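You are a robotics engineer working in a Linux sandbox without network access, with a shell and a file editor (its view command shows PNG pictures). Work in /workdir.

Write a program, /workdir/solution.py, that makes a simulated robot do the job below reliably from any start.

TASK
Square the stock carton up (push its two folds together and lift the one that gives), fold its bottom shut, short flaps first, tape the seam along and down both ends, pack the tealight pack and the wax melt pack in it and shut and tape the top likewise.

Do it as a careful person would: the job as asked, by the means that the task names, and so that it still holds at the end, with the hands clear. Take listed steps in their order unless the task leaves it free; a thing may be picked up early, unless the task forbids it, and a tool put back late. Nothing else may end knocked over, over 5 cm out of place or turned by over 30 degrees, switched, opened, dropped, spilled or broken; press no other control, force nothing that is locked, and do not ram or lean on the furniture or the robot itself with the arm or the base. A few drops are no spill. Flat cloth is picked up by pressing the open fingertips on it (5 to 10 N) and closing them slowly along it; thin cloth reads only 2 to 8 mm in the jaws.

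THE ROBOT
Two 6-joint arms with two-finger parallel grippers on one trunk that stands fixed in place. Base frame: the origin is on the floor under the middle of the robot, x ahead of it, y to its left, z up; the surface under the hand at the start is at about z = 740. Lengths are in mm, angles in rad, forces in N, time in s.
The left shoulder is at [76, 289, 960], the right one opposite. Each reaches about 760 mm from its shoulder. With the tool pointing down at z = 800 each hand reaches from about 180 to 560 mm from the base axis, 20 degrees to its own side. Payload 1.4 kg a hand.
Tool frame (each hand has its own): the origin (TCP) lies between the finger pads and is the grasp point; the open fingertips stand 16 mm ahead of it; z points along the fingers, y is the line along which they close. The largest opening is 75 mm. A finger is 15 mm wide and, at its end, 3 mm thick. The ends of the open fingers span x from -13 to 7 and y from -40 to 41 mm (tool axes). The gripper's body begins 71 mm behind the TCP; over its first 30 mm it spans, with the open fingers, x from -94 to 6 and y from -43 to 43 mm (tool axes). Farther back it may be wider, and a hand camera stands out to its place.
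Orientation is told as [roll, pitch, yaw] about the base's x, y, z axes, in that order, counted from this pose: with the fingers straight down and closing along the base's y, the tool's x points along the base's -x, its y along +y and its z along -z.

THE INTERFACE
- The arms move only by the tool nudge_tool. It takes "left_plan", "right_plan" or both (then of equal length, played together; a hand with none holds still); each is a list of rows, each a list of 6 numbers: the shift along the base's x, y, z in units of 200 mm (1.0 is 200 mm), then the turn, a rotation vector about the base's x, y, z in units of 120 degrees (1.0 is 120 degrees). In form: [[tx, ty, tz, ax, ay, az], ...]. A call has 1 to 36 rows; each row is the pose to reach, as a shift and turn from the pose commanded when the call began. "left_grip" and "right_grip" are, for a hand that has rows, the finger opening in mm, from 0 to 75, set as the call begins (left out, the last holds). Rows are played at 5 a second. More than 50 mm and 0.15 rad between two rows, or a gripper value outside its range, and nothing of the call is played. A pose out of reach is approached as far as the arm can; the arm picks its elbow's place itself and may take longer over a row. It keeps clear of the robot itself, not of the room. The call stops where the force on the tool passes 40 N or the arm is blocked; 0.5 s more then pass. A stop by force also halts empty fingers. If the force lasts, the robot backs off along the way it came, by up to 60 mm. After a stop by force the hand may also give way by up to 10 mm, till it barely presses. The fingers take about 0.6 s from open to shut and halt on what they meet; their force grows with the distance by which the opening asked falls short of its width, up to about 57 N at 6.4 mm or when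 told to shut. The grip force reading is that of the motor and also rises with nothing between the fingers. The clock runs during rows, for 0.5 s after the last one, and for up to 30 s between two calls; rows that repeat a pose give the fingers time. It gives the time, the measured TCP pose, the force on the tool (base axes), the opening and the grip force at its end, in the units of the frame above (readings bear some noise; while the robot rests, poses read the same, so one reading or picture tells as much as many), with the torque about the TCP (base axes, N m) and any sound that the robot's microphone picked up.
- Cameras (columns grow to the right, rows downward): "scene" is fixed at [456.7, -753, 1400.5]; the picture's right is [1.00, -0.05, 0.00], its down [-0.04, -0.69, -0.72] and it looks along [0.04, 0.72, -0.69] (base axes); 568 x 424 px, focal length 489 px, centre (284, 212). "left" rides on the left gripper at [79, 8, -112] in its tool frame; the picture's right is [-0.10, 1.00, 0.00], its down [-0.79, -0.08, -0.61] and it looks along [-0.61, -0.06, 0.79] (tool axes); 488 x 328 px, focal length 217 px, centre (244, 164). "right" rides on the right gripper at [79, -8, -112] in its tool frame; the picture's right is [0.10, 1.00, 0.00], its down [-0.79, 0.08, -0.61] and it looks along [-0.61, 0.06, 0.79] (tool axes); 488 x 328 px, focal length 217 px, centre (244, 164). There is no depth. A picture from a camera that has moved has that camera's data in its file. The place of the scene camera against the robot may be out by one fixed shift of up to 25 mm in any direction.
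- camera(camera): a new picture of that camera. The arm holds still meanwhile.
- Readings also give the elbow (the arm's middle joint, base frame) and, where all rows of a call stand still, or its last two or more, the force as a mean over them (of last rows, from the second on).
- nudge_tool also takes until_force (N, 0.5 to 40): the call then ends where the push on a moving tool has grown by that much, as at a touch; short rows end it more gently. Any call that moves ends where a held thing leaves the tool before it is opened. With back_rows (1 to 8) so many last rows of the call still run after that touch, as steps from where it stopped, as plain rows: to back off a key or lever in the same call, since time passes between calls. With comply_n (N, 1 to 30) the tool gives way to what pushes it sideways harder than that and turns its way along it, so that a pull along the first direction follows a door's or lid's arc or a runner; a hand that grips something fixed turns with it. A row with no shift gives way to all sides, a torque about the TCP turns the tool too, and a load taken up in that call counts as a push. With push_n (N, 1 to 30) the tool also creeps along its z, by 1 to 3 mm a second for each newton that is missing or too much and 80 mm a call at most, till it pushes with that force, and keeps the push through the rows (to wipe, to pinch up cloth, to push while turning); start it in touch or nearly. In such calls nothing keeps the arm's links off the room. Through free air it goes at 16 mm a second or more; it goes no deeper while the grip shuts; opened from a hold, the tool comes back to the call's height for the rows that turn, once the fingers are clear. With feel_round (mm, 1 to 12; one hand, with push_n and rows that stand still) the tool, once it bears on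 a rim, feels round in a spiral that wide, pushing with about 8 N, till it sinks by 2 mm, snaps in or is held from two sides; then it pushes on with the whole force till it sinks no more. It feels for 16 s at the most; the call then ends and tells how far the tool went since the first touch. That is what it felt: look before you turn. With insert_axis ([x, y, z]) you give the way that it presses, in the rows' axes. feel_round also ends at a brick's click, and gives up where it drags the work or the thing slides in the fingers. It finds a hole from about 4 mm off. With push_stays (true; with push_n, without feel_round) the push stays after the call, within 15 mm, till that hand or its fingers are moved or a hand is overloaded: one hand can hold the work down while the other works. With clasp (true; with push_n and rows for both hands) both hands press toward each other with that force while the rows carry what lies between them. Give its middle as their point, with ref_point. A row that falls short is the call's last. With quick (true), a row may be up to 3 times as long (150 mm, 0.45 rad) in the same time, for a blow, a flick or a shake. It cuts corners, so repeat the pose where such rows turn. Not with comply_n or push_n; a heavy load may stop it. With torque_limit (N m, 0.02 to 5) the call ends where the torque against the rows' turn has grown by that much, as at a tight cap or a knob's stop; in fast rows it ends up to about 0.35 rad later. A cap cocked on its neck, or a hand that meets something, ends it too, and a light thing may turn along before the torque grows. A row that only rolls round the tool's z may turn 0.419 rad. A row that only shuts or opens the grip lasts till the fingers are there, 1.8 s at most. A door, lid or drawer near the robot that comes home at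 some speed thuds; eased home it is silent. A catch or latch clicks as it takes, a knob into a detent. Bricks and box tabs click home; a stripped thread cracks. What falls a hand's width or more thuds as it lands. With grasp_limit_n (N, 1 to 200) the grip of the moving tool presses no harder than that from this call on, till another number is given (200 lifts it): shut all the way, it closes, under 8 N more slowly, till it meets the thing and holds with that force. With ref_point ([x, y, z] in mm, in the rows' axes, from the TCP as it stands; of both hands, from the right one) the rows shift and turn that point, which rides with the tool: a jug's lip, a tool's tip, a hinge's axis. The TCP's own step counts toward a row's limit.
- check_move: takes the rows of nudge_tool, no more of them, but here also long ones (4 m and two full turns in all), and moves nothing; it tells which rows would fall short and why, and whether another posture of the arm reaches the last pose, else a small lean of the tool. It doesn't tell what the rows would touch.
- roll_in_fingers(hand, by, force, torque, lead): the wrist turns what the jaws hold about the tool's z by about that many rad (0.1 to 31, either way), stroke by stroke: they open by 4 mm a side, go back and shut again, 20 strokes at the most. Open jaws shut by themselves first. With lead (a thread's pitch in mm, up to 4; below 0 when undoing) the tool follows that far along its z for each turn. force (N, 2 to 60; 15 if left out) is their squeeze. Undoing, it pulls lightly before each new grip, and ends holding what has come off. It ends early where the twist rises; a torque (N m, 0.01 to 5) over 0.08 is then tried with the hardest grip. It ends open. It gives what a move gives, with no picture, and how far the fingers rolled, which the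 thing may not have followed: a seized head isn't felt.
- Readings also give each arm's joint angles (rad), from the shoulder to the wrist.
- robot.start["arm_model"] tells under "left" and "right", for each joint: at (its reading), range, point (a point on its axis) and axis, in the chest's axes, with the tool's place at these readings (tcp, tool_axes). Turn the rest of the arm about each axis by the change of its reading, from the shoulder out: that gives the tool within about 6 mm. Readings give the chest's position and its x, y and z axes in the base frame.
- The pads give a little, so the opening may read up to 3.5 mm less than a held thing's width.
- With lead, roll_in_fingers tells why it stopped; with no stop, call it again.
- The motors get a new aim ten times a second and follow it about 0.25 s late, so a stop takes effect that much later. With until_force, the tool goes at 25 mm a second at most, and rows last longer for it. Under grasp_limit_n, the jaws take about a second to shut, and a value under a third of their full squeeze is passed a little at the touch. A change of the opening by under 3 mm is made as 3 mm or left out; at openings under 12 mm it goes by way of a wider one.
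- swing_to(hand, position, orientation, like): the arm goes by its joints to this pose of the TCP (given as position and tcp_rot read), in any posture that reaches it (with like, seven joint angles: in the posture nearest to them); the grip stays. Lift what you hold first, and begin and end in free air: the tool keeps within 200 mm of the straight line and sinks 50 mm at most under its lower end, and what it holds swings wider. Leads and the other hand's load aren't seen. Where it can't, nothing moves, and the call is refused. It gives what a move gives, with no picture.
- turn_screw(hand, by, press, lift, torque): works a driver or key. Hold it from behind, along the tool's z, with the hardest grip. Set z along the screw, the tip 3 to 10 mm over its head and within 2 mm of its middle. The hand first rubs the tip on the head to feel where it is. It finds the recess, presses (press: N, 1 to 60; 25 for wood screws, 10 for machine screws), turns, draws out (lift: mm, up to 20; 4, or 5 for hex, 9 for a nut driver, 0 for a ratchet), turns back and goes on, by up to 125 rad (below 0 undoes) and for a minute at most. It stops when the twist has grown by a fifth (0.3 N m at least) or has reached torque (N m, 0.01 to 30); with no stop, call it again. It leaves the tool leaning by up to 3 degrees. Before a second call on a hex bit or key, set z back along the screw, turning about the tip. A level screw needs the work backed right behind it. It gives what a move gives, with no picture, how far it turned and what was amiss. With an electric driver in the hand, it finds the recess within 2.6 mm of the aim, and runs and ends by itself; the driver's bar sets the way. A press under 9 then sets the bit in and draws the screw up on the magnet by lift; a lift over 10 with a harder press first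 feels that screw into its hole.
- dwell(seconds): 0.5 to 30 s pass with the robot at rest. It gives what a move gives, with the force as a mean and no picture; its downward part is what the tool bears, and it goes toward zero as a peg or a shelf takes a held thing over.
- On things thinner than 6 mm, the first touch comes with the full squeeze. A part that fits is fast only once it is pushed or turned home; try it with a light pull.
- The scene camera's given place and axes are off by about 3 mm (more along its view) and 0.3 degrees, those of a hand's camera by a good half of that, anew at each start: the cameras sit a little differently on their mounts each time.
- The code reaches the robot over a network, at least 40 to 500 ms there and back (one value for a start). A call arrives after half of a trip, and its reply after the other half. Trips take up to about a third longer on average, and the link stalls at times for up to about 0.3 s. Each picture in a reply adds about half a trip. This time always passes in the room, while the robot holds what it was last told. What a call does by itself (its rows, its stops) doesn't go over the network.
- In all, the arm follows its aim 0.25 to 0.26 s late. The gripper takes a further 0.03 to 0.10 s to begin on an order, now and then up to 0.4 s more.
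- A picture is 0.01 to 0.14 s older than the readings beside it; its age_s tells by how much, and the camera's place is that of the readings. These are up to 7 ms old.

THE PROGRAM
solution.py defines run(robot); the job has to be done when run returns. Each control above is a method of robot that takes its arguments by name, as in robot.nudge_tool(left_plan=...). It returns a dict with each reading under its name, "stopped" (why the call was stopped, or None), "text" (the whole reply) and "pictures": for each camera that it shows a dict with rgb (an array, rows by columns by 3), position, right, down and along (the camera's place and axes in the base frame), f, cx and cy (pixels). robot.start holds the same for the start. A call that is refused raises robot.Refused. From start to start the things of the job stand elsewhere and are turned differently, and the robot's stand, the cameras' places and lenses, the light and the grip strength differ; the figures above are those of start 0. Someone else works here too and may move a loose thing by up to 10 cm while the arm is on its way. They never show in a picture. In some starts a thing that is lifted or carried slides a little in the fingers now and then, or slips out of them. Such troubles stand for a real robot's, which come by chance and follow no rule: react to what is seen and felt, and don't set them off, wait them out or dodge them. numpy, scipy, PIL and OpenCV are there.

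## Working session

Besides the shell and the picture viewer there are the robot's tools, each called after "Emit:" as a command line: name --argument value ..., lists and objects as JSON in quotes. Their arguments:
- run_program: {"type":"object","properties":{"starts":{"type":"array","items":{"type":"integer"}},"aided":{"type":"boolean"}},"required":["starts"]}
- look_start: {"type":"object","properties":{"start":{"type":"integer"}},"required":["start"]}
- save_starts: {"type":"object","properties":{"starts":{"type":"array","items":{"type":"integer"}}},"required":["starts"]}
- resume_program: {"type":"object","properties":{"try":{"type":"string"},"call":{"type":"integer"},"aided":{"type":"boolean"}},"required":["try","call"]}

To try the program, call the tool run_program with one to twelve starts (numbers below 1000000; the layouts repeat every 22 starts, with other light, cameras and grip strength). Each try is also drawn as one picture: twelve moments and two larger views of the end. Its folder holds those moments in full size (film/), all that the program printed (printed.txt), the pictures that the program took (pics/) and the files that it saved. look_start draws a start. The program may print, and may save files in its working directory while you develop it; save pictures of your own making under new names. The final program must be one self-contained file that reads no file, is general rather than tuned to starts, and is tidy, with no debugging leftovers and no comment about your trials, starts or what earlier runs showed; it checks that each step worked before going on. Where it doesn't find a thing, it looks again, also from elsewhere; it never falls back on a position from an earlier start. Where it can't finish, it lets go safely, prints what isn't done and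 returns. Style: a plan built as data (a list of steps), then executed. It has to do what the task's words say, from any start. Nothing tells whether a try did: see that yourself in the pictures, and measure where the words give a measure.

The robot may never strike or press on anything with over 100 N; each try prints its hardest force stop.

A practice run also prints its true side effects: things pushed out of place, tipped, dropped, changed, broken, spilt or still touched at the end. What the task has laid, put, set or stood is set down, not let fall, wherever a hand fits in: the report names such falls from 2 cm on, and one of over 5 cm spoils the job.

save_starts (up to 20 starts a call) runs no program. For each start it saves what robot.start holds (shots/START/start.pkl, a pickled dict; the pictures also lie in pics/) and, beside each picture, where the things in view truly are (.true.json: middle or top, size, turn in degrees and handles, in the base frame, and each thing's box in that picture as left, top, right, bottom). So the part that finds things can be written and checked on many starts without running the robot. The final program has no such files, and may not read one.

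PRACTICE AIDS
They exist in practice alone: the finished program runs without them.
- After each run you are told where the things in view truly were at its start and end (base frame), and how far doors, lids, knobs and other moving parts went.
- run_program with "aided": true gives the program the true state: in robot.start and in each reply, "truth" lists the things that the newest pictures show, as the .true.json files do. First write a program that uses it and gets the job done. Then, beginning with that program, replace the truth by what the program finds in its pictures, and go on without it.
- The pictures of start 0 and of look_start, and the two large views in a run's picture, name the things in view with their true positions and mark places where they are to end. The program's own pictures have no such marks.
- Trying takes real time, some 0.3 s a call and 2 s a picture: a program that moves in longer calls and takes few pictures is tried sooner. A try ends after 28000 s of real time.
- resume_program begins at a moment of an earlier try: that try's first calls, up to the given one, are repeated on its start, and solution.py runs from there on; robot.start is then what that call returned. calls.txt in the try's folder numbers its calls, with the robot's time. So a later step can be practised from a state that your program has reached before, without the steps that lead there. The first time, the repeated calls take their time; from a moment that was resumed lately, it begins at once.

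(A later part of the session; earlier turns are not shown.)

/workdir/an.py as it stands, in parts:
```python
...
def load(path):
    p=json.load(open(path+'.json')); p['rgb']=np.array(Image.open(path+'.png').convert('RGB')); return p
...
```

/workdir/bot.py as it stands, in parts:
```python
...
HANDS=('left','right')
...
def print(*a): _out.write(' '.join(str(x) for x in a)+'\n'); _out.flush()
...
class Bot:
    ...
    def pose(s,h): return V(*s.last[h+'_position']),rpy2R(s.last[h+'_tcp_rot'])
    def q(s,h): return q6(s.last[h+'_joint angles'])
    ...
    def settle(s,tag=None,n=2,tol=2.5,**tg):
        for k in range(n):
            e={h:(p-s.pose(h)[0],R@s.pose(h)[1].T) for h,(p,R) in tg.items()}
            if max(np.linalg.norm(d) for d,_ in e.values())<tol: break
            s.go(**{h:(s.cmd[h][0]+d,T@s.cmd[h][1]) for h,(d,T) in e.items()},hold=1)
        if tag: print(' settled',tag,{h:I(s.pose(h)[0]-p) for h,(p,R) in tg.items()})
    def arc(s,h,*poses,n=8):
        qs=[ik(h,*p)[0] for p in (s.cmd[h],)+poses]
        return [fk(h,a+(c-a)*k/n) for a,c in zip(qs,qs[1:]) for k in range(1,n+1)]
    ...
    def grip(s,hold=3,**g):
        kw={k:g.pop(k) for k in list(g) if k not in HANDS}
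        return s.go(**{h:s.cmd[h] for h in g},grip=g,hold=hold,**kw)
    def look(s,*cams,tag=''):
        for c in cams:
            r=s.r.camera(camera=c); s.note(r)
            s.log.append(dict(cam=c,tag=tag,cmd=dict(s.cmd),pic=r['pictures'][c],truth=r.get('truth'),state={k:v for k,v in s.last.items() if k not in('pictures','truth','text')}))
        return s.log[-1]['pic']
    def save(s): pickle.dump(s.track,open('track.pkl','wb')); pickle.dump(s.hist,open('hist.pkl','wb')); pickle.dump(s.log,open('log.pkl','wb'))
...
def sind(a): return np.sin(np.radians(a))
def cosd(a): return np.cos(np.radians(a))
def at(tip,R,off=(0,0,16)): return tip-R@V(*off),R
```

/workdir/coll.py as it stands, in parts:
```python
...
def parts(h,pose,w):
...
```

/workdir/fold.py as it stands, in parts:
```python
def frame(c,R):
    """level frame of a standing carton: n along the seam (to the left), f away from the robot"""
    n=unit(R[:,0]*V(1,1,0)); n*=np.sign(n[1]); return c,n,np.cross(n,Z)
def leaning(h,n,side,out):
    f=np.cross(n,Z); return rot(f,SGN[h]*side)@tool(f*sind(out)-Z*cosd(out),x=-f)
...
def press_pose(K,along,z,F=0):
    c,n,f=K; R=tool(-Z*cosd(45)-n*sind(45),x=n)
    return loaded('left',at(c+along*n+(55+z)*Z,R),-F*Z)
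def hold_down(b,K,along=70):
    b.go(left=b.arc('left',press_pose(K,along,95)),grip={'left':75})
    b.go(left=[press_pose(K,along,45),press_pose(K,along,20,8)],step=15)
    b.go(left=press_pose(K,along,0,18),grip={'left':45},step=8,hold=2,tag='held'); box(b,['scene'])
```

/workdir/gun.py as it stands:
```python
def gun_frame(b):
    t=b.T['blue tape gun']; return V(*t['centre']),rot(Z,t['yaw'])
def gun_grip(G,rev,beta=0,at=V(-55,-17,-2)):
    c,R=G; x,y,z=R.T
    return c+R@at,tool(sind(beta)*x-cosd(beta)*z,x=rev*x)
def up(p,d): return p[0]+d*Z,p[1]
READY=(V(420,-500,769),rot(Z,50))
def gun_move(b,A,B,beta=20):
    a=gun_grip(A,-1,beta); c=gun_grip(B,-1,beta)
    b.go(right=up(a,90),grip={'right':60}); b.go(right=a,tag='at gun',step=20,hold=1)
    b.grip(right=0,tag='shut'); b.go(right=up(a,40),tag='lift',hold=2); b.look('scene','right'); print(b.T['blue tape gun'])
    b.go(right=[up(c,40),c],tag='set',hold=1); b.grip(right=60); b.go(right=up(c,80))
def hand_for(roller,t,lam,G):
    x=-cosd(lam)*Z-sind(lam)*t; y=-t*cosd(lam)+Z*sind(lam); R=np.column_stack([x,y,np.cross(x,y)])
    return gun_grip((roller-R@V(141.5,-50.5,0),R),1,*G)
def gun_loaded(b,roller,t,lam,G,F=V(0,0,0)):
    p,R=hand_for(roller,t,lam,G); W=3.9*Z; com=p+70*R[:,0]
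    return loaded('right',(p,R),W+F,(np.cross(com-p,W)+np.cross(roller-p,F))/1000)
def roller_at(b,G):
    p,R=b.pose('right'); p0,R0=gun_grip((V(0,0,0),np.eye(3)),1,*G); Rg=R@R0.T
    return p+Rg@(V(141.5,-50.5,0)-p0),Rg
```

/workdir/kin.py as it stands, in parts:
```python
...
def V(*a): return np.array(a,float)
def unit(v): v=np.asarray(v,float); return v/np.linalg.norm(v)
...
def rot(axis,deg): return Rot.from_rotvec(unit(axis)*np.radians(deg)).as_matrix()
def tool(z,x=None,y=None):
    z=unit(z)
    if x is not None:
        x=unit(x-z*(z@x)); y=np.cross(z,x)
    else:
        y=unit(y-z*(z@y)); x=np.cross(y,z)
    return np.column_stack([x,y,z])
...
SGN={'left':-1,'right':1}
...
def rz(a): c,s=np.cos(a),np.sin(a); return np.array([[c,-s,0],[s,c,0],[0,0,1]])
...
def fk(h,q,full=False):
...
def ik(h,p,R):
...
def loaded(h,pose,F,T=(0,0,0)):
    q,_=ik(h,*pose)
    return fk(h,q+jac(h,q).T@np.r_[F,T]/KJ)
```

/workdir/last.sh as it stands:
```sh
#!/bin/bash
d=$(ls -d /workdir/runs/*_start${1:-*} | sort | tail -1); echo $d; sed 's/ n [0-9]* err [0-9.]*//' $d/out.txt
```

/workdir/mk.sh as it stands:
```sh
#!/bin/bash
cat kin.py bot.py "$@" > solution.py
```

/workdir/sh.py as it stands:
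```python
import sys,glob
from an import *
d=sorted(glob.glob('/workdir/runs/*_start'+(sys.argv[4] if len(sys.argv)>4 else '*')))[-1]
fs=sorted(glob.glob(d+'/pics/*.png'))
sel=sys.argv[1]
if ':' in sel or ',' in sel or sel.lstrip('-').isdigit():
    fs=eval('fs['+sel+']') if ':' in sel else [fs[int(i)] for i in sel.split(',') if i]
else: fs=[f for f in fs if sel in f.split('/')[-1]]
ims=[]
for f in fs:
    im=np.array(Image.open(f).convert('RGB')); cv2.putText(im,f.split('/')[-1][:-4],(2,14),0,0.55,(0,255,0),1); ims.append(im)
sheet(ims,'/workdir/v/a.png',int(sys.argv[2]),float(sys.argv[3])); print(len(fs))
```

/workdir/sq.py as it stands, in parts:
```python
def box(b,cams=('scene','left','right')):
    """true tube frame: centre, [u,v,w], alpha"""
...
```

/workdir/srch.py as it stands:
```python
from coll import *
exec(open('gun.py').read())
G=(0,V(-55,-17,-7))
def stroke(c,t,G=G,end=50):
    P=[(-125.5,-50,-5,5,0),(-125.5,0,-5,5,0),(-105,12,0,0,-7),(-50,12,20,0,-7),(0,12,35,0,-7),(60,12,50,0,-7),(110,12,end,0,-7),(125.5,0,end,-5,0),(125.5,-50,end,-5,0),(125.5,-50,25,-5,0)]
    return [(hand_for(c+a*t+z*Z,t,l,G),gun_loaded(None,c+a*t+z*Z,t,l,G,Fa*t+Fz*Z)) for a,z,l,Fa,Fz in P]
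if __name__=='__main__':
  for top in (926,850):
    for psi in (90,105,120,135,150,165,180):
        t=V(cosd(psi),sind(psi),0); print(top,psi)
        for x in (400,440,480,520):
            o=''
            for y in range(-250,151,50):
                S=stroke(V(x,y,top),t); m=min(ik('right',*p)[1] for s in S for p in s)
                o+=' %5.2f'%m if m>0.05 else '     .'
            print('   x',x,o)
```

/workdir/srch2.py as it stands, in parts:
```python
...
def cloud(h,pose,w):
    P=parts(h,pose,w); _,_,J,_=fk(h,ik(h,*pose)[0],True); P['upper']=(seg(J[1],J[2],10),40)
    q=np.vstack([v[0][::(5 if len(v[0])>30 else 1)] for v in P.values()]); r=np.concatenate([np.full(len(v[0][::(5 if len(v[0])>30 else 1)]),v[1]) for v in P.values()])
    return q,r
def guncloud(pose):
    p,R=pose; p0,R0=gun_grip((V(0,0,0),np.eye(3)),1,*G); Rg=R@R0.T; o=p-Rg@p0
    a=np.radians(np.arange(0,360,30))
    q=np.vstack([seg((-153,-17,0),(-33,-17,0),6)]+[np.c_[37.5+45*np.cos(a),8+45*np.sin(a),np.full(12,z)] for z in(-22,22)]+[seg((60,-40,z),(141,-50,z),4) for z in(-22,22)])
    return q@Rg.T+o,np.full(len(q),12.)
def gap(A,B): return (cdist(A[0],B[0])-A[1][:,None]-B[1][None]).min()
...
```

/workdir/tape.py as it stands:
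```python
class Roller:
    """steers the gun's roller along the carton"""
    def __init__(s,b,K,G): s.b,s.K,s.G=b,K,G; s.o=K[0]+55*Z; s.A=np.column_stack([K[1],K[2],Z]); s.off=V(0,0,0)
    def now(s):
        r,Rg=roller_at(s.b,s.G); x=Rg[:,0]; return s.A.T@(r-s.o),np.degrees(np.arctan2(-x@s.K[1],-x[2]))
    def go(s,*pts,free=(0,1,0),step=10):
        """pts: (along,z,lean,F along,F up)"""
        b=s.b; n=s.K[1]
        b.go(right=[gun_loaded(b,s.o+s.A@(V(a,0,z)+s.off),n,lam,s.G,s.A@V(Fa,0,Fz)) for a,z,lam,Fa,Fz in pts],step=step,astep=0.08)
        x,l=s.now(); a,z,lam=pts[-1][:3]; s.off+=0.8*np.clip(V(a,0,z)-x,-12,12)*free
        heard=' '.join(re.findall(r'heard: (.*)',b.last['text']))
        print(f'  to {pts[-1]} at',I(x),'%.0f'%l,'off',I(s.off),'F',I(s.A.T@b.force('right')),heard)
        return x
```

```bash
cd /workdir
cat e3.py e2.py; cut -c1-170 runs/034_start9/out.txt; sed -n '79,112p' runs/034_start9/calls.txt | tr '\n' ';'
```

```text
def run(robot):
    b=Bot(robot,'012_start9')
    G=(0,V(-55,-17,-2)); s=V(473,-320,740+10+12)
    def P(d,lam,F=0): return gun_loaded(b,s+V(*d),Y,lam,G,-F*Z)
    def see(tag):
        b.look('left',tag=tag); r,Rg=roller_at(b,G); print('   roller',I(r-s),'x',I(100*Rg[:,0]),[ (k,t['centre']) for k,t in b.T.items() if 'tape' in k or k=='stock carton'])
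    L=(V(620,-200,800),tool(V(0.2,-1,-0.6),x=Z))
    L=(V(470,-90,830),tool(V(0.2,-1,-1),x=-X))
    b.go(left=b.arc('left',L),right=b.arc('right',P((0,0,80),10)),tag='over',hold=2)
    b.go(right=P((0,0,0),10,10),tag='press',hold=2)
    b.go(right=P((0,40,0),10,10),tag='40',hold=2,step=10); see('40')
    b.go(right=P((0,40,20),10,0),tag='up',hold=2,step=10); see('up')
    b.go(right=[P((0,40,20),-25,0),P((0,40,0),-25,10)],tag='press',hold=2); see('press')
    b.go(right=P((0,80,0),-25,10),tag='80',hold=2,step=10); see('80')
    b.go(right=P((0,80,30),-25,0),tag='up',hold=2,step=10); see('up')
    b.look('scene')
    b.save()
def run(robot):
    b=Bot(robot)
    o,u,v=drag(b,V(520,-120,740))
    square(b,o,u,v)
    c,R,a=box(b)
    if a<30: c=V(515,-50,824)
    pinch_roll(b,c,-R[:,0],131,V(450,-80,0)); box(b)
    b.save()
  box (461,-84,871) u (-0,-100,-0) v (0,0,-100) a 87.6 n 12 err 1.6 lb=94 rb=95
[above] t=117.5 | L (344,-85,1035) e(-3,6,-6) F(-3,6,-4) w0 | R (556,-110,1048) e(-2,-2,8) F(-11,-2,-5) w0
[beside] t=118.6 | L (348,-90,1006) e(0,0,7) F(1,-0,3) w0 | R (562,-108,1009) e(1,1,9) F(-8,-1,-3) w0
[long] t=121.8 | L (410,-89,976) e(-20,-19,21) F(-9,2,3) w0 | R (490,-107,981) e(26,5,24) F(10,1,4) w0
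  box (462,-84,871) u (-3,-100,-0) v (-0,0,-100) a 87.6 n 12 err 1.5 bb=51 fb=42 lb=91 rb=95
[long] t=125.0 | L (425,-87,930) e(33,-34,67) F(-2,0,8) w0 | R (474,-111,934) e(6,16,42) F(4,-1,10) w0
  box (461,-84,870) u (-3,-100,-0) v (-0,0,-100) a 87.6 n 12 err 1.4 bb=90 fb=90 lb=91 rb=95
[up] t=126.9 | L (396,-90,998) e(0,1,-11) F(-1,2,-4) w0 | R (513,-109,1018) e(-1,1,8) F(-12,-0,-4) w0
  box (461,-85,871) u (-2,-100,-0) v (-0,0,-100) a 88.1 n 12 err 1.1 bb=47 fb=47 lb=89 rb=95
  box (461,-85,871) u (-2,-100,-0) v (-0,0,-100) a 88.1 n 12 err 1.1 bb=47 fb=47 lb=89 rb=95
[at gun] t=137.7 | R (456,-518,780) e(6,-0,13) F(0,0,2) w60
[shut] t=139.5 | R (456,-518,780) e(6,-1,12) F(-0,0,3) w22
[lift] t=140.9 | R (441,-511,791) e(-9,6,-16) F(-0,0,-5) w22
{'name': 'blue tape gun', 'centre': [486.0, -484.0, 778.0], 'size': [307.0, 125.0, 58.0], 'yaw': 9.0, 'tilt': 4, 'foot_top_z': [739.0, 817.0], 'handles': [[396.0, -516.0,
[set] t=143.7 | R (400,-557,780) e(2,-4,13) F(-0,-1,2) w22
[shut] t=156.4 | R (398,-559,780) e(3,1,13) F(-1,1,2) w22
[lift] t=157.4 | R (388,-556,812) e(-7,4,-15) F(-2,1,-7) w22
[stopped stopped in row 11 (right hand): the held thing left the tool; the commanded pose is now the measured one] t=160.6 | R (482,-483,955) e(24,-145,-189) F(-1,-0,-1) 
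[held] t=168.2 | L (458,2,935) e(32,-37,81) F(2,-1,20) w45
  box (467,-84,870) u (-3,-100,0) v (-1,-0,-100) a 87.9 n 8 err 1.9 bb=87 fb=90 lb=90 rb=95
  box (467,-84,870) u (-3,-100,0) v (-0,-0,-100) a 87.9 n 10 err 1.7 bb=87 fb=90 lb=90 rb=95
79 115.0 s camera;80 115.2 s camera;81 115.3 s camera;82 117.5 s nudge_tool;83 118.6 s nudge_tool;84 121.8 s nudge_tool;85 121.9 s camera;86 125.0 s nudge_tool;87 125.0 s camera;88 126.9 s nudge_tool;89 127.0 s camera;90 127.2 s camera;91 127.3 s camera;92 127.4 s camera;93 134.3 s nudge_tool;94 134.4 s camera;95 134.5 s camera;96 135.9 s nudge_tool;97 137.7 s nudge_tool;98 139.5 s nudge_tool;99 140.9 s nudge_tool;100 141.0 s camera;101 141.2 s camera;102 143.7 s nudge_tool;103 146.1 s nudge_tool;104 147.3 s nudge_tool;105 147.4 s camera;106 147.6 s camera;107 153.0 s nudge_tool;108 154.6 s nudge_tool;109 156.4 s nudge_tool;110 157.4 s nudge_tool;111 160.6 s nudge_tool;112 162.8 s nudge_tool;
```

```bash
cd /workdir && cat > clasp.py <<'E'
def axes(yaw): n=rot(Z,yaw)@Y; return n,np.cross(n,Z)
def yaw_of(n): return np.degrees(np.arctan2(-n[0],n[1]))
def clasp_pose(h,m,yaw,F=0,gap=0,out=None,W=0,side=35):
    """m: point between the two tips"""
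    n,f=axes(yaw)
    if out is None: out=22+0.45*SGN[h]*yaw
    return loaded(h,at(m-SGN[h]*(115.5+gap)*n,leaning(h,n,side,out)),SGN[h]*F*n+W*Z)
def turn(b,K,goal,yaw):
    c,n,f=K; y0=yaw_of(n); g=V(*goal,c[2])
    def P(h,s,F=0,gap=0,dz=0): return clasp_pose(h,c+(g-c)*s+(10+dz)*Z,y0+(yaw-y0)*s,F,gap)
    b.go(**{h:b.arc(h,P(h,0,gap=50,dz=110)) for h in HANDS},grip={'left':0,'right':0})
    b.go(**{h:[P(h,0,gap=20),P(h,0,gap=5)] for h in HANDS},tag='near')
    b.go(**{h:P(h,0,9) for h in HANDS},tag='clasp',step=10)
    b.go(**{h:[P(h,s,9) for s in np.linspace(0.125,1.06,8)] for h in HANDS},tag='turn',step=12,astep=0.07,hold=1)
    b.go(**{h:[P(h,1),P(h,1,gap=20)] for h in HANDS},step=12,tag='let go')
    b.go(**{h:P(h,1,gap=50,dz=110) for h in HANDS})
def side_pose(K,along,z,F=0,side=64):
    c,n,f=K; d=unit(-n*0.62-f*0.78); R=tool(d*sind(52)-Z*cosd(52),x=n)
    return loaded('left',at(c+along*n+side*f+(55+z)*Z,R),-F*Z)
def take_gun(b,G):
    a=gun_grip(READY,1,*G)
    b.go(right=b.arc('right',up(a,110)),grip={'right':60}); b.go(right=a,step=20,hold=1); b.settle('gun',right=a)
    b.grip(right=0,tag='shut'); b.go(right=up(a,90),tag='lift')
def tape(b,K,G):
    T=Roller(b,K,G); c,n,f=K; A=(1,1,1); S=(1,1,0); U=(0,1,1)
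    def lam(al): return int(np.interp(al,[-100,90],[0,52]))
    b.go(right=b.arc('right',gun_loaded(b,c+55*Z-190*n+70*Z,n,-5,G),n=14))
    T.go((-95,45,-5,0,0),free=A,step=25); T.go((-95,25,-5,0,0),free=A); b.look('left','scene')
    x=T.go((-95,12,-5,0,-1.8),free=S); T.o=T.o+(x[2]-12)*Z; b.look('left')
    T.go((-95,25,-5,0,0),(-145,25,-5,0,0),(-145,-52,-8,0,0),free=A,step=20)
    x=T.go((-125.5,-52,-8,0,0),(-125.5,-52,-8,5.5,0),free=U); T.o=T.o+(x[0]+124)*n
    for z in (-30,-8): T.go((-125.5,z,-8,5.5,0),free=U)
    T.go((-125.5,-5,-8,1,0),(-123,8,-8,0.5,0),(-116,14,-5,0,0),(-108,13,-3,0,0),free=S)
    T.go((-106,12,0,0,-7),free=S)
    for al in (-80,-50,-15): T.go((al,12,lam(al),0,-7),free=S)
    b.go(left=[press_pose(K,70,0,5),press_pose(K,80,25),side_pose(K,75,40,side=90),side_pose(K,60,10)],tag='aside')
    b.go(left=side_pose(K,60,0,16),grip={'left':0},step=10,tag='side'); b.look('left','scene')
    for al in (25,65,102): T.go((al,12,lam(al),0,-7),free=S)
    T.go((104,12,52,0,-1),(116,14,52,0,0),(126,8,52,0,0),(128,-4,52,0,0),free=U)
    T.go((125.5,-8,52,-5.5,0),free=U)
    for z in (-30,-52): T.go((125.5,z,52,-5.5,0),free=U)
    box(b,['scene','left'])
    for l in (42,32,22): T.go((125.5,-52,l,-4,0),free=U)
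    T.go((150,-52,22,0,0)); T.go((175,-20,22,0,0),(175,30,22,0,0)); box(b,['scene','left'])
E
cat > e4.py <<'E'
def run(robot):
    b=Bot(robot,'034_start9')
    K=frame(*box(b)[:2]); turn(b,K,(460,-70),42)
    K=frame(*box(b)[:2]); G=(0,V(-55,-17,-7))
    gun_move(b,(V(502,-491,769),rot(Z,10)),READY)
    take_gun(b,G); hold_down(b,K); K=frame(*box(b)[:2])
    b.save()
    if K[1][0]>-0.3: K=(V(460,-70,871),)+axes(42); print('!! dry'); 
    tape(b,K,G)
    b.save()
E
python3 - <<'E'
s=open('/workdir/gun.py').read()
s=s.replace("""at=V(-55,-17,-2)""","""at=V(-55,-17,-7)""").replace("""b.go(right=up(a,90),grip={'right':60}); b.go(right=a,tag='at gun',step=20,hold=1)""","""b.go(right=b.arc('right',up(a,90)),grip={'right':60}); b.go(right=a,tag='at gun',step=20,hold=1)""").replace("""b.look('scene','right'); print(b.T['blue tape gun'])""","")
open('/workdir/gun.py','w').write(s)
E
./mk.sh sq.py fold.py gun.py tape.py clasp.py e4.py; python3 dry.py runs/034_start9 8 | head -20
```

```text
  !! out of reach None right 1 of 4 3 [-0.04, 1.1, 0.24, 1.54, 0.7, -0.42] [-0.04, 1.1, 0.24, 1.54, 0.7, -0.42]
!! dry
dry ok
```

```bash
cd /workdir && sed -i 's/b.go(\*\*{h:P(h,1,gap=50,dz=110) for h in HANDS})/b.go(**{h:clasp_pose(h,g+100*Z-60*axes(yaw)[1],yaw,gap=50,out=35+0.45*SGN[h]*yaw) for h in HANDS})/' clasp.py && cat > e4.py <<'E'
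def run(robot):
    b=Bot(robot,'034_start9')
    K=frame(*box(b)[:2]); turn(b,K,(460,-70),42)
    K=frame(*box(b)[:2]); G=(0,V(-55,-17,-7)); dry=K[1][0]>-0.3
    if dry: K=(V(460,-70,871),)+axes(42); print('!! dry')
    gun_move(b,(V(502,-491,769),rot(Z,10)),READY)
    take_gun(b,G); hold_down(b,K)
    if not dry: K=frame(*box(b)[:2])
    b.save()
    tape(b,K,G)
    b.save()
E
./mk.sh sq.py fold.py gun.py tape.py clasp.py e4.py; python3 dry.py runs/034_start9 8 | head -20
```

```text
!! dry
dry ok
```

Emit:
resume_program --try "034_start9" --call 92 --aided true

```text
start 9: the program crashed; ended at 226 s after 56 calls; force stops 0; side effects: wk carton back bottom is still touched; wk tape gun is still touched; picture: runs/041_start9/film.png
truly, at the start (base frame, mm): stock carton middle [473.0, -70.0, 742.0], turned -90.0 degrees; tealight pack middle [422.0, 255.0, 760.0], turned 95.0 degrees; stock carton inside top [428.0, -70.0, 823.0], turned -90.0 degrees; wax melt pack middle [617.0, 223.0, 758.0], turned -167.0 degrees; blue tape gun middle [502.0, -491.0, 769.0], turned 10.0 degrees; stock carton back bottom flap middle [382.0, -230.0, 751.0], turned to 0.0 degrees (shut 90.0, open 0.0); stock carton back wall middle [473.0, -230.0, 751.0], turned to 178.0 degrees (shut 90.0, open 0.0); stock carton back top flap middle [564.0, -230.0, 751.0], turned to 0.0 degrees (shut 90.0, open 0.0)
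truly, at the end (base frame, mm): stock carton middle [397.0, -132.0, 871.0], turned -45.0 degrees; stock carton inside top [454.0, -74.0, 916.0], turned -45.0 degrees; wax melt pack middle [617.0, 223.0, 758.0], turned -167.0 degrees; blue tape gun middle [325.0, 68.0, 1067.0], turned -43.0 degrees; stock carton back bottom flap middle [487.0, -49.0, 922.0], turned to 90.3 degrees (shut 90.0, open 0.0); stock carton left bottom flap middle [405.0, -27.0, 918.0], turned to 90.2 degrees (shut 90.0, open 0.0); stock carton back wall middle [516.0, -20.0, 871.0], turned to 92.4 degrees (shut 90.0, open 0.0); stock carton left wall middle [377.0, 3.0, 871.0], turned to 87.6 degrees (shut 90.0, open 0.0); stock carton front bottom flap middle [425.0, -103.0, 922.0], turned to 90.3 degrees (shut 90.0, open 0.0); stock carton back top flap middle [516.0, -20.0, 780.0], turned to -0.8 degrees (shut 90.0, open 0.0); stock carton right wall middle [536.0, -155.0, 871.0], turned to 87.6 degrees (shut 90.0, open 0.0); stock carton front top flap middle [398.0, -130.0, 780.0], turned to 3.2 degrees (shut 90.0, open 0.0); stock carton right top flap middle [536.0, -155.0, 784.0], turned to -0.0 degrees (shut 90.0, open 0.0); carton leaflet middle [867.0, -150.0, 873.0], turned -90.0 degrees
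truly, parts that move: stock carton back bottom flap turns from 90 (shut) to 0 (open) degrees: 0 at the start, -1.4 to 90.4 on the way, 90.3 at the end; stock carton back wall turns from 90 (shut) to 0 (open) degrees: 178 at the start, 91.9 to 178 on the way, 92.4 at the end; stock carton back top flap turns from 90 (shut) to 0 (open) degrees: 0 at the start, -0.8 to 2.3 on the way, -0.8 at the end; stock carton left bottom flap turns from 90 (shut) to 0 (open) degrees: 94.5 at the start, 89.2 to 94.5 on the way, 90.2 at the end; stock carton right bottom flap turns from 90 (shut) to 0 (open) degrees: 94.8 at the start, 94.8 to 94.8 on the way, 94.8 at the end; stock carton left wall turns from 90 (shut) to 0 (open) degrees: 87.6 at the start, 87.6 to 88.1 on the way, 87.6 at the end; stock carton right wall turns from 90 (shut) to 0 (open) degrees: 87.6 at the start, 87.6 to 88.1 on the way, 87.6 at the end; stock carton front bottom flap turns from 90 (shut) to 0 (open) degrees: 1.2 at the start, 1.2 to 90.3 on the way, 90.3 at the end
Traceback (most recent call last):
  File "solution.py", line 374, in run
    tape(b,K,G)
    ~~~~^^^^^^^
  File "solution.py", line 359, in tape
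    T.go((104,12,52,0,-1),(116,14,52,0,0),(126,8,52,0,0),(128,-4,52,0,0),free=U)
    ~~~~^^^^^^^^^^^^^^^^^^^^^^^^^^^^^^^^^^^^^^^^^^^^^^^^^^^^^^^^^^^^^^^^^^^^^^^^
  File "solution.py", line 316, in go
    b.go(right=[gun_loaded(b,s.o+s.A@(V(a,0,z)+s.off),n,lam,s.G,s.A@V(Fa,0,Fz)) for a,z,lam,Fa,Fz in pts],step=step,astep=0.08)
    ~~~~^^^^^^^^^^^^^^^^^^^^^^^^^^^^^^^^^^^^^^^^^^^^^^^^^^^^^^^^^^^^^^^^^^^^^^^^^^^^^^^^^^^^^^^^^^^^^^^^^^^^^^^^^^^^^^^^^^^^^^^
  File "solution.py", line 123, in go
    s.show('REACH'); s.save(); raise RuntimeError('reach')
                               ^^^^^^^^^^^^^^^^^^^^^^^^^^^
RuntimeError: reach
```

```bash
cd /workdir && ./last.sh; python3 sh.py '-9:' 3 0.85
```

```text
/workdir/runs/041_start9
  box (461,-85,871) u (-2,-100,-0) v (-0,0,-100) a 88.1 bb=47 fb=47 lb=89 rb=95
[near] t=131.8 | L (459,44,892) e(1,0,-0) F(-5,3,-0) w0 | R (455,-215,899) e(3,-1,6) F(0,-2,2) w0
[clasp] t=133.4 | L (458,36,897) e(10,35,-17) F(-8,13,0) w0 | R (453,-207,900) e(11,-32,-6) F(2,-11,1) w0
[turn] t=137.5 | L (378,20,895) e(-30,27,-42) F(-3,6,0) w0 | R (538,-163,898) e(39,-32,3) F(-1,-7,1) w0
[let go] t=139.7 | L (360,38,892) e(-2,1,-2) F(3,-3,0) w0 | R (549,-184,897) e(2,-1,6) F(-10,2,-0) w0
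  box (459,-73,871) u (71,-71,-0) v (0,0,-100) a 87.6 bb=47 fb=47 lb=89 rb=95
[at gun] t=147.3 | R (451,-519,769) e(0,-1,7) F(0,-0,2) w60
[shut] t=149.1 | R (451,-518,767) e(0,-1,5) F(2,-1,2) w22
[lift] t=150.5 | R (434,-514,791) e(-17,4,-11) F(0,1,-7) w22
[set] t=153.1 | R (396,-555,767) e(-2,-2,5) F(1,-1,2) w22
 settled gun {'right': '(-0,1,-0)'}
[shut] t=168.6 | R (397,-552,760) e(-0,1,5) F(-0,-0,2) w22
[lift] t=170.0 | R (392,-559,847) e(-6,-6,-5) F(-2,3,-7) w22
[held] t=179.7 | L (393,-6,927) e(58,-52,81) F(-1,1,20) w45
  box (461,-72,870) u (71,-71,0) v (0,-0,-100) a 87.6 bb=87 fb=90 lb=90 rb=95
  box (461,-72,870) u (71,-71,0) v (0,-0,-100) a 87.6 bb=87 fb=90 lb=90 rb=95
  to (-95, 45, -5, 0, 0) at (-96,5,49) -5 off (1,-4,-3) F (-6,6,-0) 
  to (-95, 25, -5, 0, 0) at (-93,1,26) -5 off (-1,-5,-3) F (-4,4,-2) 
  to (-95, 12, -5, 0, -1.8) at (-93,-2,11) -6 off (-2,-3,-3) F (-1,1,-0) 
  to (-145, -52, -8, 0, 0) at (-146,-1,-53) -9 off (-1,-2,-3) F (-4,3,-1) 
  to (-125.5, -52, -8, 5.5, 0) at (-126,0,-50) -9 off (-1,-2,-4) F (-10,4,-4) rip
  to (-125.5, -30, -8, 5.5, 0) at (-124,-1,-35) -9 off (-1,-1,-0) F (-5,-0,-8) rip
  to (-125.5, -8, -8, 5.5, 0) at (-124,-0,-8) -9 off (-1,-1,-0) F (-5,-1,-8) rip
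  to (-108, 13, -3, 0, 0) at (-108,2,15) -4 off (-2,-2,-0) F (-4,3,-2) 
  to (-106, 12, 0, 0, -7) at (-105,-4,8) -2 off (-2,1,-0) F (-6,5,4) rip
  to (-80, 12, 5, 0, -7) at (-83,-2,9) 4 off (-0,3,-0) F (-3,2,4) rip
  to (-50, 12, 13, 0, -7) at (-51,-1,10) 12 off (1,3,-0) F (-3,2,4) rip
  to (-15, 12, 23, 0, -7) at (-16,0,12) 22 off (1,3,-0) F (-3,2,3) rip
[aside] t=214.8 | L (468,30,953) e(2,2,8) F(3,1,0) w45
[side] t=217.6 | L (469,34,938) e(9,-23,78) F(-0,3,18) w0
  to (25, 12, 34, 0, -7) at (23,0,12) 34 off (3,3,-0) F (-1,2,4) rip
  to (65, 12, 45, 0, -7) at (62,2,13) 45 off (5,2,-0) F (-1,1,7) rip
  to (102, 12, 52, 0, -7) at (102,3,14) 52 off (4,-1,-0) F (-4,-6,2) rip
[REACH] t=226.1 | R (293,109,1092) e(14,-12,-6) F(1,-3,-6) w22
     > right hand out of reach, approached as far as the arm can: row 7 (row 7: the arm would meet the other arm; short by 6.0 mm and 0.0 rad)
9
```

View /workdir/v/a.png

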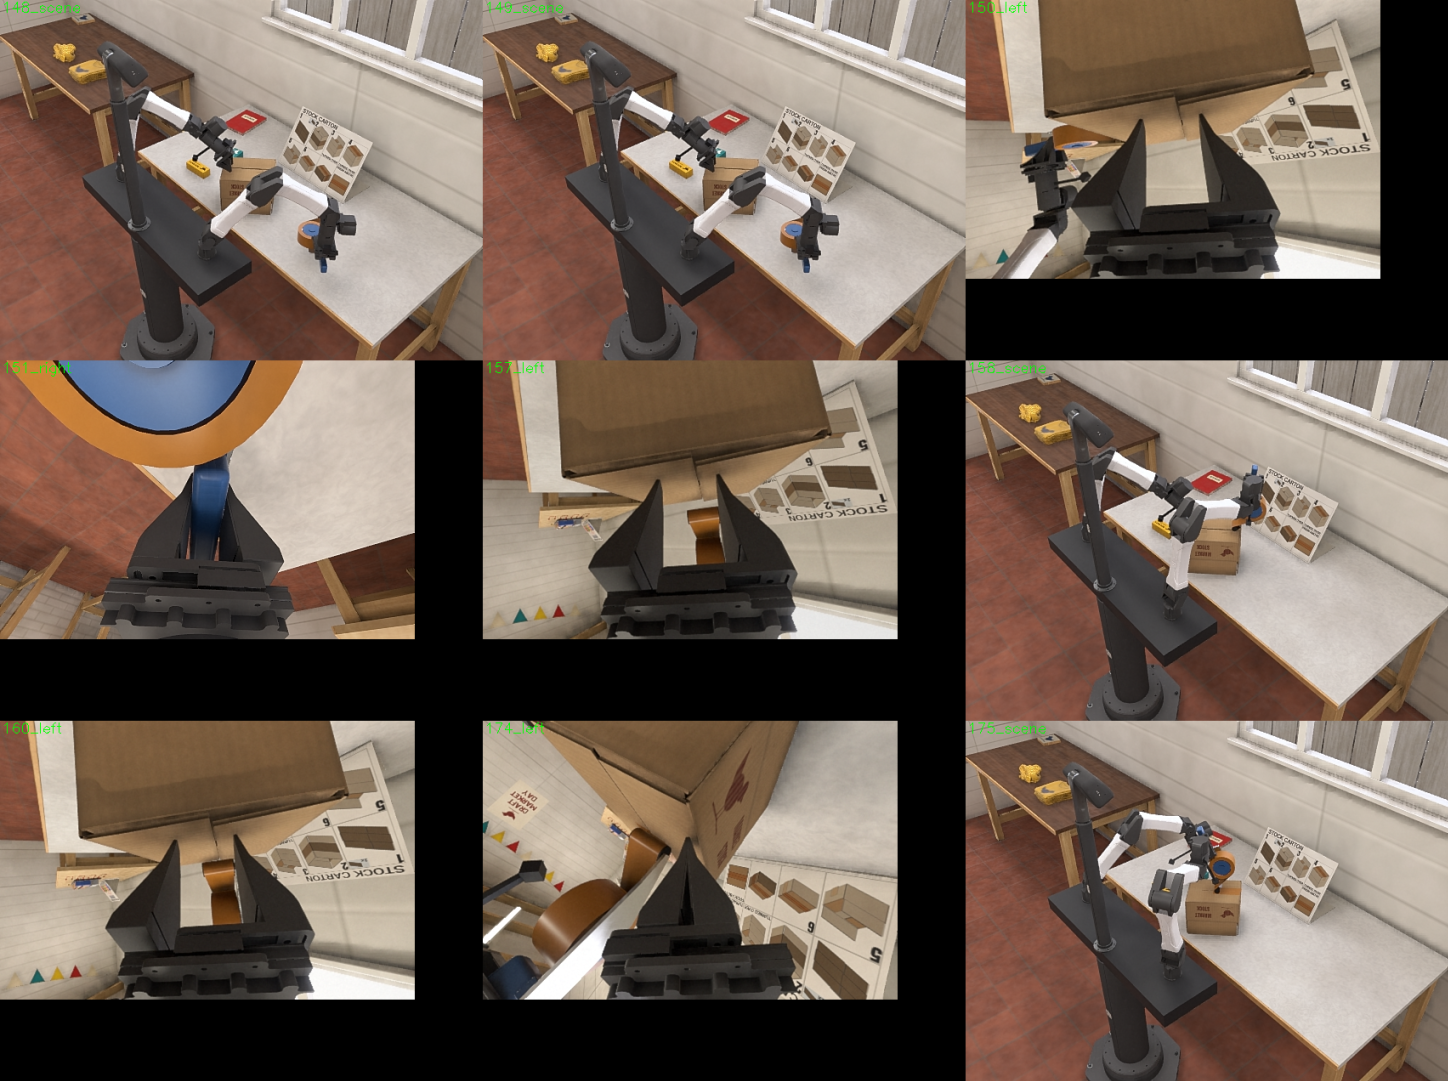

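```bash
cd /workdir && cat > t1.py <<'E'
from srch2 import *
import pickle
T=pickle.load(open('runs/041_start9/track.pkl','rb'))
L=[t for t in T if t[0]=='left'][-1]; R=T[-1]
def P(h,q,w):
    p=fk(h,q); d=parts(h,p,w); _,_,J,_=fk(h,q,True); d['upper']=(seg(J[1],J[2],10),40); return d
for nm,ql in(('cmd',L[1][-1]),('meas',L[2])):
    for k in (3,5,6,7):
        A,B=P('left',ql,0),P('right',R[1][k],22)
        d=sorted((round(np.linalg.norm(q[:,None]-p[None],axis=2).min()-r-s),a,b) for a,(q,r) in A.items() for b,(p,s) in B.items())
        print(nm,k,d[:5])
    print(np.round(fk('left',ql,True)[2]))
print(np.round(fk('right',R[1][6],True)[2]))
E
python3 t1.py
```

```text
cmd 3 [(61, 'forearm', 't+'), (65, 'upper', 't+'), (66, 'upper', 'f+'), (68, 'forearm', 't-'), (72, 'forearm', 'f+')]
cmd 5 [(57, 'forearm', 't+'), (58, 'upper', 't+'), (61, 'upper', 'f+'), (67, 'forearm', 't-'), (69, 'forearm', 'f+')]
cmd 6 [(53, 'upper', 't+'), (55, 'forearm', 't+'), (57, 'upper', 'f+'), (66, 'forearm', 'f+'), (66, 'forearm', 't-')]
cmd 7 [(49, 'upper', 't+'), (52, 'forearm', 't+'), (54, 'upper', 'f+'), (62, 'upper', 't-'), (63, 'forearm', 't-')]
[[  60.  300.  960.]
 [  79.  294.  960.]
 [ 277.  226. 1121.]
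 [ 510.  145. 1071.]
 [ 518.  142.  997.]
 [ 518.  142.  997.]]
meas 3 [(72, 'forearm', 't+'), (73, 'forearm', 't-'), (81, 'upper', 'f+'), (81, 'upper', 't+'), (82, 'forearm', 'f+')]
meas 5 [(65, 'forearm', 't+'), (69, 'forearm', 't-'), (72, 'upper', 'f+'), (72, 'upper', 't+'), (75, 'forearm', 'f+')]
meas 6 [(61, 'forearm', 't+'), (66, 'forearm', 't-'), (67, 'upper', 'f+'), (67, 'upper', 't+'), (72, 'forearm', 'f+')]
meas 7 [(60, 'forearm', 't+'), (64, 'upper', 'f+'), (64, 'upper', 't+'), (65, 'forearm', 't-'), (71, 'forearm', 'f+')]
[[  60.  300.  960.]
 [  79.  294.  960.]
 [ 261.  233. 1142.]
 [ 500.  154. 1129.]
 [ 519.  147. 1058.]
 [ 519.  147. 1058.]]
[[  60. -300.  960.]
 [  65. -281.  960.]
 [  66. -276. 1224.]
 [ 125.  -53. 1122.]
 [ 144.   18. 1129.]
 [ 144.   18. 1129.]]
```

```bash
cd /workdir && cat > srch4.py <<'E'
from srch2 import *
from scipy.optimize import differential_evolution as de
import sys
def stroke(c,t,end=48):
    P=[(-145,-52,-8,0,0),(-125.5,-52,-8,5.5,0),(-125.5,0,-8,5.5,0),(-105,12,0,0,-7),(-50,12,15,0,-7),(0,12,25,0,-7),(50,12,35,0,-7),(102,12,end,0,-7),(126,8,end,0,0),(125.5,-8,end,-5.5,0),(128,-25,end,0,0),(125.5,-50,end,-5.5,0),(125.5,-50,end,0,0),(150,-50,22,0,0)]
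    return [(hand_for(c+a*t+z*Z,t,l,G),gun_loaded(None,c+a*t+z*Z,t,l,G,Fa*t+Fz*Z)) for a,z,l,Fa,Fz in P]
def cat(A): return np.vstack([a[0] for a in A]),np.concatenate([a[1] for a in A])
def ev(p,top,show=False):
    x,y,psi,al,az,tilt,roll=p; c=V(x,y,top); t=V(cosd(psi),sind(psi),0); f=np.cross(t,Z); S=stroke(c,t)
    M=[(ik('right',*q)[1],i,k) for i,s in enumerate(S) for k,q in enumerate(s)]; m=min(M)
    z=V(sind(tilt)*cosd(az),sind(tilt)*sind(az),-cosd(tilt)); R=tool(z,x=-Z)@rz(np.radians(roll)); pose=(c+al*t+64*f-16*z,R); cmd=loaded('left',pose,-13*Z)
    ml=min(ik('left',*pose)[1],ik('left',*cmd)[1]); L=cloud('left',pose,0); Lc=cloud('left',cmd,0)
    g1=gap(cat([L,Lc]),cat([cloud('right',s[0],22) for s in S[5:]])); g2=gap(L,cat([guncloud(s[0]) for s in S[7:]])); g3=gap(L,cat([guncloud(s[0]) for s in S[4:8]]))
    q=L[0]-c; d=np.c_[abs(q@t)-113.5,abs(q@f)-83.5,q[:,2]]; d=np.linalg.norm(np.maximum(d,0),axis=1)+np.minimum(d.max(1),0)-L[1]; g4=d[np.linalg.norm(L[0]-pose[0],axis=1)>40].min()
    if show: print(top,np.round(p),'mR',np.round(m,2),np.round(ik('right',*S[m[1]][m[2]])[0],2),'mL %.2f arm %.0f gun %.0f pass %.0f box %.0f'%(ml,g1,g2,g3,g4))
    return -min(m[0]*150,ml*150,g1-50,g2-10,g3+8,g4*2)
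top=int(sys.argv[1])
r=de(ev,[(455,540),(-200,-20),(120,155),(30,95),(-130,-60),(35,65),(-100,60)],args=(top,),maxiter=40,popsize=8,seed=1,polish=False)
print(r.fun); ev(r.x,926,1); ev(r.x,850,1)
E
(timeout 500 python3 srch4.py 926 & timeout 500 python3 srch4.py 850; wait)
```

```text
-41.453249961952956
926 [492. -31. 152.  30. -91.  63. -34.] mR [0.36 2.   1.  ] [ 0.1   0.74  1.   -0.15  0.47  0.27] mL 0.48 arm 104 gun 65 pass 33 box 42
850 [492. -31. 152.  30. -91.  63. -34.] mR [ 0.09 12.    1.  ] [ 1.18  0.27  2.62 -1.45  1.66 -0.87] mL 0.48 arm 104 gun 65 pass 33 box 42
-34.505257937907885
926 [502. -20. 141.  55. -82.  63. -78.] mR [ 0.55 12.    1.  ] [ 1.22  0.21  2.22 -0.98  1.89 -0.87] mL 0.52 arm 74 gun 38 pass 28 box 29
850 [502. -20. 141.  55. -82.  63. -78.] mR [ 0.23 12.    1.  ] [ 1.22  0.44  2.31 -1.3   1.89 -0.87] mL 0.52 arm 85 gun 45 pass 28 box 29
```

```bash
cd /workdir && sed -i 's/^top=int(sys.argv\[1\])/if __name__!="__main__": raise_=1\ntop=int(sys.argv[1]) if __name__=="__main__" else 0/; s/^r=de(/if top: r=de(/; s/^print(r.fun); ev/if top: print(r.fun); ev/' srch4.py && cat > t1.py <<'E'
from srch4 import *
HANDS=('left','right')
def at(tip,R,off=(0,0,16)): return tip-R@V(*off),R
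exec(open('fold.py').read()); exec(open('clasp.py').read())
for p in ((495,-45,141,40,-88,62,-50),(480,-45,141,40,-88,62,-50),(480,-60,140,40,-90,62,-50),(490,-80,138,45,-92,62,-50),(480,-30,144,40,-88,62,-50)):
    ev(p,926,1); ev(p,850,1)
    for z in (881,800):
        print('   clasp',z,[[round(float(min(ik(h,*clasp_pose(h,V(p[0],p[1],z),p[2]-90+3,F,g,out=o,side=30))[1] for F,g in((9,0),(0,20)))),2) for o in O] for h,O in (('right',(35,45,55,62)),('left',(-10,0,10)))])
E
python3 t1.py
```

```text
926 [495 -45 141  40 -88  62 -50] mR [ 0.53 12.    1.  ] [ 1.21  0.13  2.32 -1.    1.89 -0.87] mL 0.53 arm 72 gun 41 pass 29 box 40
850 [495 -45 141  40 -88  62 -50] mR [ 0.19 12.    1.  ] [ 1.21  0.39  2.41 -1.35  1.89 -0.87] mL 0.53 arm 83 gun 45 pass 29 box 40
   clasp 881 [[-0.05, 0.0, 0.33, 0.44], [0.58, 0.51, 0.42]]
   clasp 800 [[0.0, 0.02, 0.44, 0.44], [0.58, 0.51, 0.42]]
926 [480 -45 141  40 -88  62 -50] mR [ 0.53 12.    1.  ] [ 1.26  0.11  2.34 -1.    1.94 -0.87] mL 0.53 arm 76 gun 42 pass 29 box 40
850 [480 -45 141  40 -88  62 -50] mR [ 0.18 12.    1.  ] [ 1.26  0.38  2.43 -1.36  1.94 -0.87] mL 0.53 arm 88 gun 49 pass 29 box 40
   clasp 881 [[-0.05, 0.03, 0.48, 0.44], [0.57, 0.48, 0.4]]
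   clasp 800 [[0.0, 0.18, 0.49, 0.44], [0.57, 0.48, 0.4]]
926 [480 -60 140  40 -90  62 -50] mR [ 0.53 12.    1.  ] [ 1.24  0.08  2.38 -1.01  1.94 -0.87] mL 0.53 arm 77 gun 46 pass 29 box 40
850 [480 -60 140  40 -90  62 -50] mR [ 0.16 12.    1.  ] [ 1.24  0.36  2.47 -1.37  1.94 -0.87] mL 0.53 arm 88 gun 51 pass 29 box 40
   clasp 881 [[-0.07, 0.07, 0.48, 0.44], [0.56, 0.48, 0.39]]
   clasp 800 [[0.0, 0.21, 0.48, 0.44], [0.56, 0.48, 0.39]]
926 [490 -80 138  45 -92  62 -50] mR [ 0.53 12.    1.  ] [ 1.2   0.07  2.39 -1.01  1.93 -0.87] mL 0.45 arm 74 gun 46 pass 29 box 40
850 [490 -80 138  45 -92  62 -50] mR [ 0.16 12.    1.  ] [ 1.2   0.35  2.49 -1.38  1.93 -0.87] mL 0.52 arm 84 gun 49 pass 29 box 40
   clasp 881 [[-0.08, 0.04, 0.48, 0.43], [0.57, 0.5, 0.42]]
   clasp 800 [[0.0, 0.19, 0.48, 0.43], [0.57, 0.5, 0.42]]
926 [480 -30 144  40 -88  62 -50] mR [ 0.53 12.    1.  ] [ 1.26  0.11  2.35 -1.01  1.89 -0.87] mL 0.52 arm 83 gun 49 pass 29 box 40
850 [480 -30 144  40 -88  62 -50] mR [ 0.17 12.    1.  ] [ 1.26  0.37  2.44 -1.36  1.89 -0.87] mL 0.52 arm 96 gun 53 pass 29 box 40
   clasp 881 [[-0.06, 0.0, 0.34, 0.43], [0.53, 0.44, 0.35]]
   clasp 800 [[0.0, 0.03, 0.45, 0.43], [0.53, 0.44, 0.35]]
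```

```bash
cd /workdir && python3 - <<'E'
s=open('clasp.py').read()
s=s.replace("out=22+0.45*SGN[h]*yaw\n","out=22+(0.65 if h=='right' else -0.5)*yaw\n").replace("side=35","side=32")
s=s.replace("out=35+0.45*SGN[h]*yaw","out=35+(0.6 if h=='right' else -0.5)*yaw")
s=s.replace("d=unit(-n*0.62-f*0.78); R=tool(d*sind(52)-Z*cosd(52),x=n)","d=unit(-n*0.64-f*0.77); R=tool(d*sind(62)-Z*cosd(62),x=-Z)@rz(-0.87)")
s=s.replace("side_pose(K,75,40,side=90),side_pose(K,60,10)]","side_pose(K,60,40,side=80),side_pose(K,40,10)]").replace("side_pose(K,60,0,16)","side_pose(K,40,0,14)")
s=s.replace("[-100,90],[0,52]","[-100,100],[0,49]").replace(",52,0,",",49,0,").replace(",52,-5.5,",",49,-5.5,").replace("for l in (42,32,22)","for l in (40,31,22)")
open('clasp.py','w').write(s)
s=open('e4.py').read()
s=s.replace("(460,-70),42","(480,-50),50").replace("V(460,-70,871),)+axes(42)","V(480,-50,871),)+axes(52)")
open('e4.py','w').write(s)
E
./mk.sh sq.py fold.py gun.py tape.py clasp.py e4.py; python3 dry.py runs/034_start9 8 | head -20; grep -n "49" clasp.py
```

```text
!! dry
dry ok
26:    def lam(al): return int(np.interp(al,[-100,100],[0,49]))
39:    T.go((104,12,49,0,-1),(116,14,49,0,0),(126,8,49,0,0),(128,-4,49,0,0),free=U)
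40:    T.go((125.5,-8,49,-5.5,0),free=U)
41:    for z in (-30,-52): T.go((125.5,z,49,-5.5,0),free=U)
```

Emit:
resume_program --try "034_start9" --call 92 --aided true

```text
start 9: the program ran to its end; ended at 241 s after 68 calls; force stops 0; side effects: wk tape gun is still touched; picture: runs/042_start9/film.png
truly, at the start (base frame, mm): stock carton middle [473.0, -70.0, 742.0], turned -90.0 degrees; tealight pack middle [422.0, 255.0, 760.0], turned 95.0 degrees; stock carton inside top [428.0, -70.0, 823.0], turned -90.0 degrees; wax melt pack middle [617.0, 223.0, 758.0], turned -167.0 degrees; blue tape gun middle [502.0, -491.0, 769.0], turned 10.0 degrees; stock carton back bottom flap middle [382.0, -230.0, 751.0], turned to 0.0 degrees (shut 90.0, open 0.0); stock carton back wall middle [473.0, -230.0, 751.0], turned to 178.0 degrees (shut 90.0, open 0.0); stock carton back top flap middle [564.0, -230.0, 751.0], turned to 0.0 degrees (shut 90.0, open 0.0)
truly, at the end (base frame, mm): stock carton middle [453.0, -153.0, 871.0], turned -35.0 degrees; tealight pack middle [422.0, 255.0, 760.0], turned 95.0 degrees; stock carton inside top [500.0, -86.0, 916.0], turned -35.0 degrees; wax melt pack middle [617.0, 223.0, 758.0], turned -167.0 degrees; blue tape gun middle [332.0, 63.0, 1091.0], turned -31.0 degrees; stock carton left wall middle [410.0, -24.0, 871.0], turned to 87.7 degrees (shut 90.0, open 0.0); stock carton back wall middle [551.0, -22.0, 871.0], turned to 92.3 degrees (shut 90.0, open 0.0); stock carton left top flap middle [411.0, -24.0, 784.0], turned to 1.2 degrees (shut 90.0, open 0.0); stock carton back top flap middle [552.0, -22.0, 780.0], turned to -1.3 degrees (shut 90.0, open 0.0); stock carton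 left bottom flap middle [443.0, -48.0, 918.0], turned to 90.0 degrees (shut 90.0, open 0.0); stock carton back bottom flap middle [528.0, -56.0, 922.0], turned to 89.9 degrees (shut 90.0, open 0.0); stock carton front bottom flap middle [476.0, -120.0, 922.0], turned to 90.3 degrees (shut 90.0, open 0.0); stock carton front top flap middle [454.0, -152.0, 780.0], turned to 1.3 degrees (shut 90.0, open 0.0); carton leaflet middle [867.0, -150.0, 873.0], turned -90.0 degrees
truly, parts that move: stock carton back bottom flap turns from 90 (shut) to 0 (open) degrees: 0 at the start, 0 to 89.9 on the way, 89.9 at the end; stock carton back wall turns from 90 (shut) to 0 (open) degrees: 178 at the start, 91.9 to 178 on the way, 92.3 at the end; stock carton back top flap turns from 90 (shut) to 0 (open) degrees: 0 at the start, -2.3 to 1.7 on the way, -1.3 at the end; stock carton front bottom flap turns from 90 (shut) to 0 (open) degrees: 46.9 at the start, 46.9 to 90.3 on the way, 90.3 at the end; stock carton right bottom flap turns from 90 (shut) to 0 (open) degrees: 94.8 at the start, 94.8 to 94.8 on the way, 94.8 at the end; stock carton left bottom flap turns from 90 (shut) to 0 (open) degrees: 89.3 at the start, 89.2 to 90.1 on the way, 90 at the end; stock carton right wall turns from 90 (shut) to 0 (open) degrees: 88.1 at the start, 87.6 to 88.1 on the way, 87.6 at the end; stock carton front top flap turns from 90 (shut) to 0 (open) degrees: 0.5 at the start, 0.3 to 4.6 on the way, 1.3 at the end
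```

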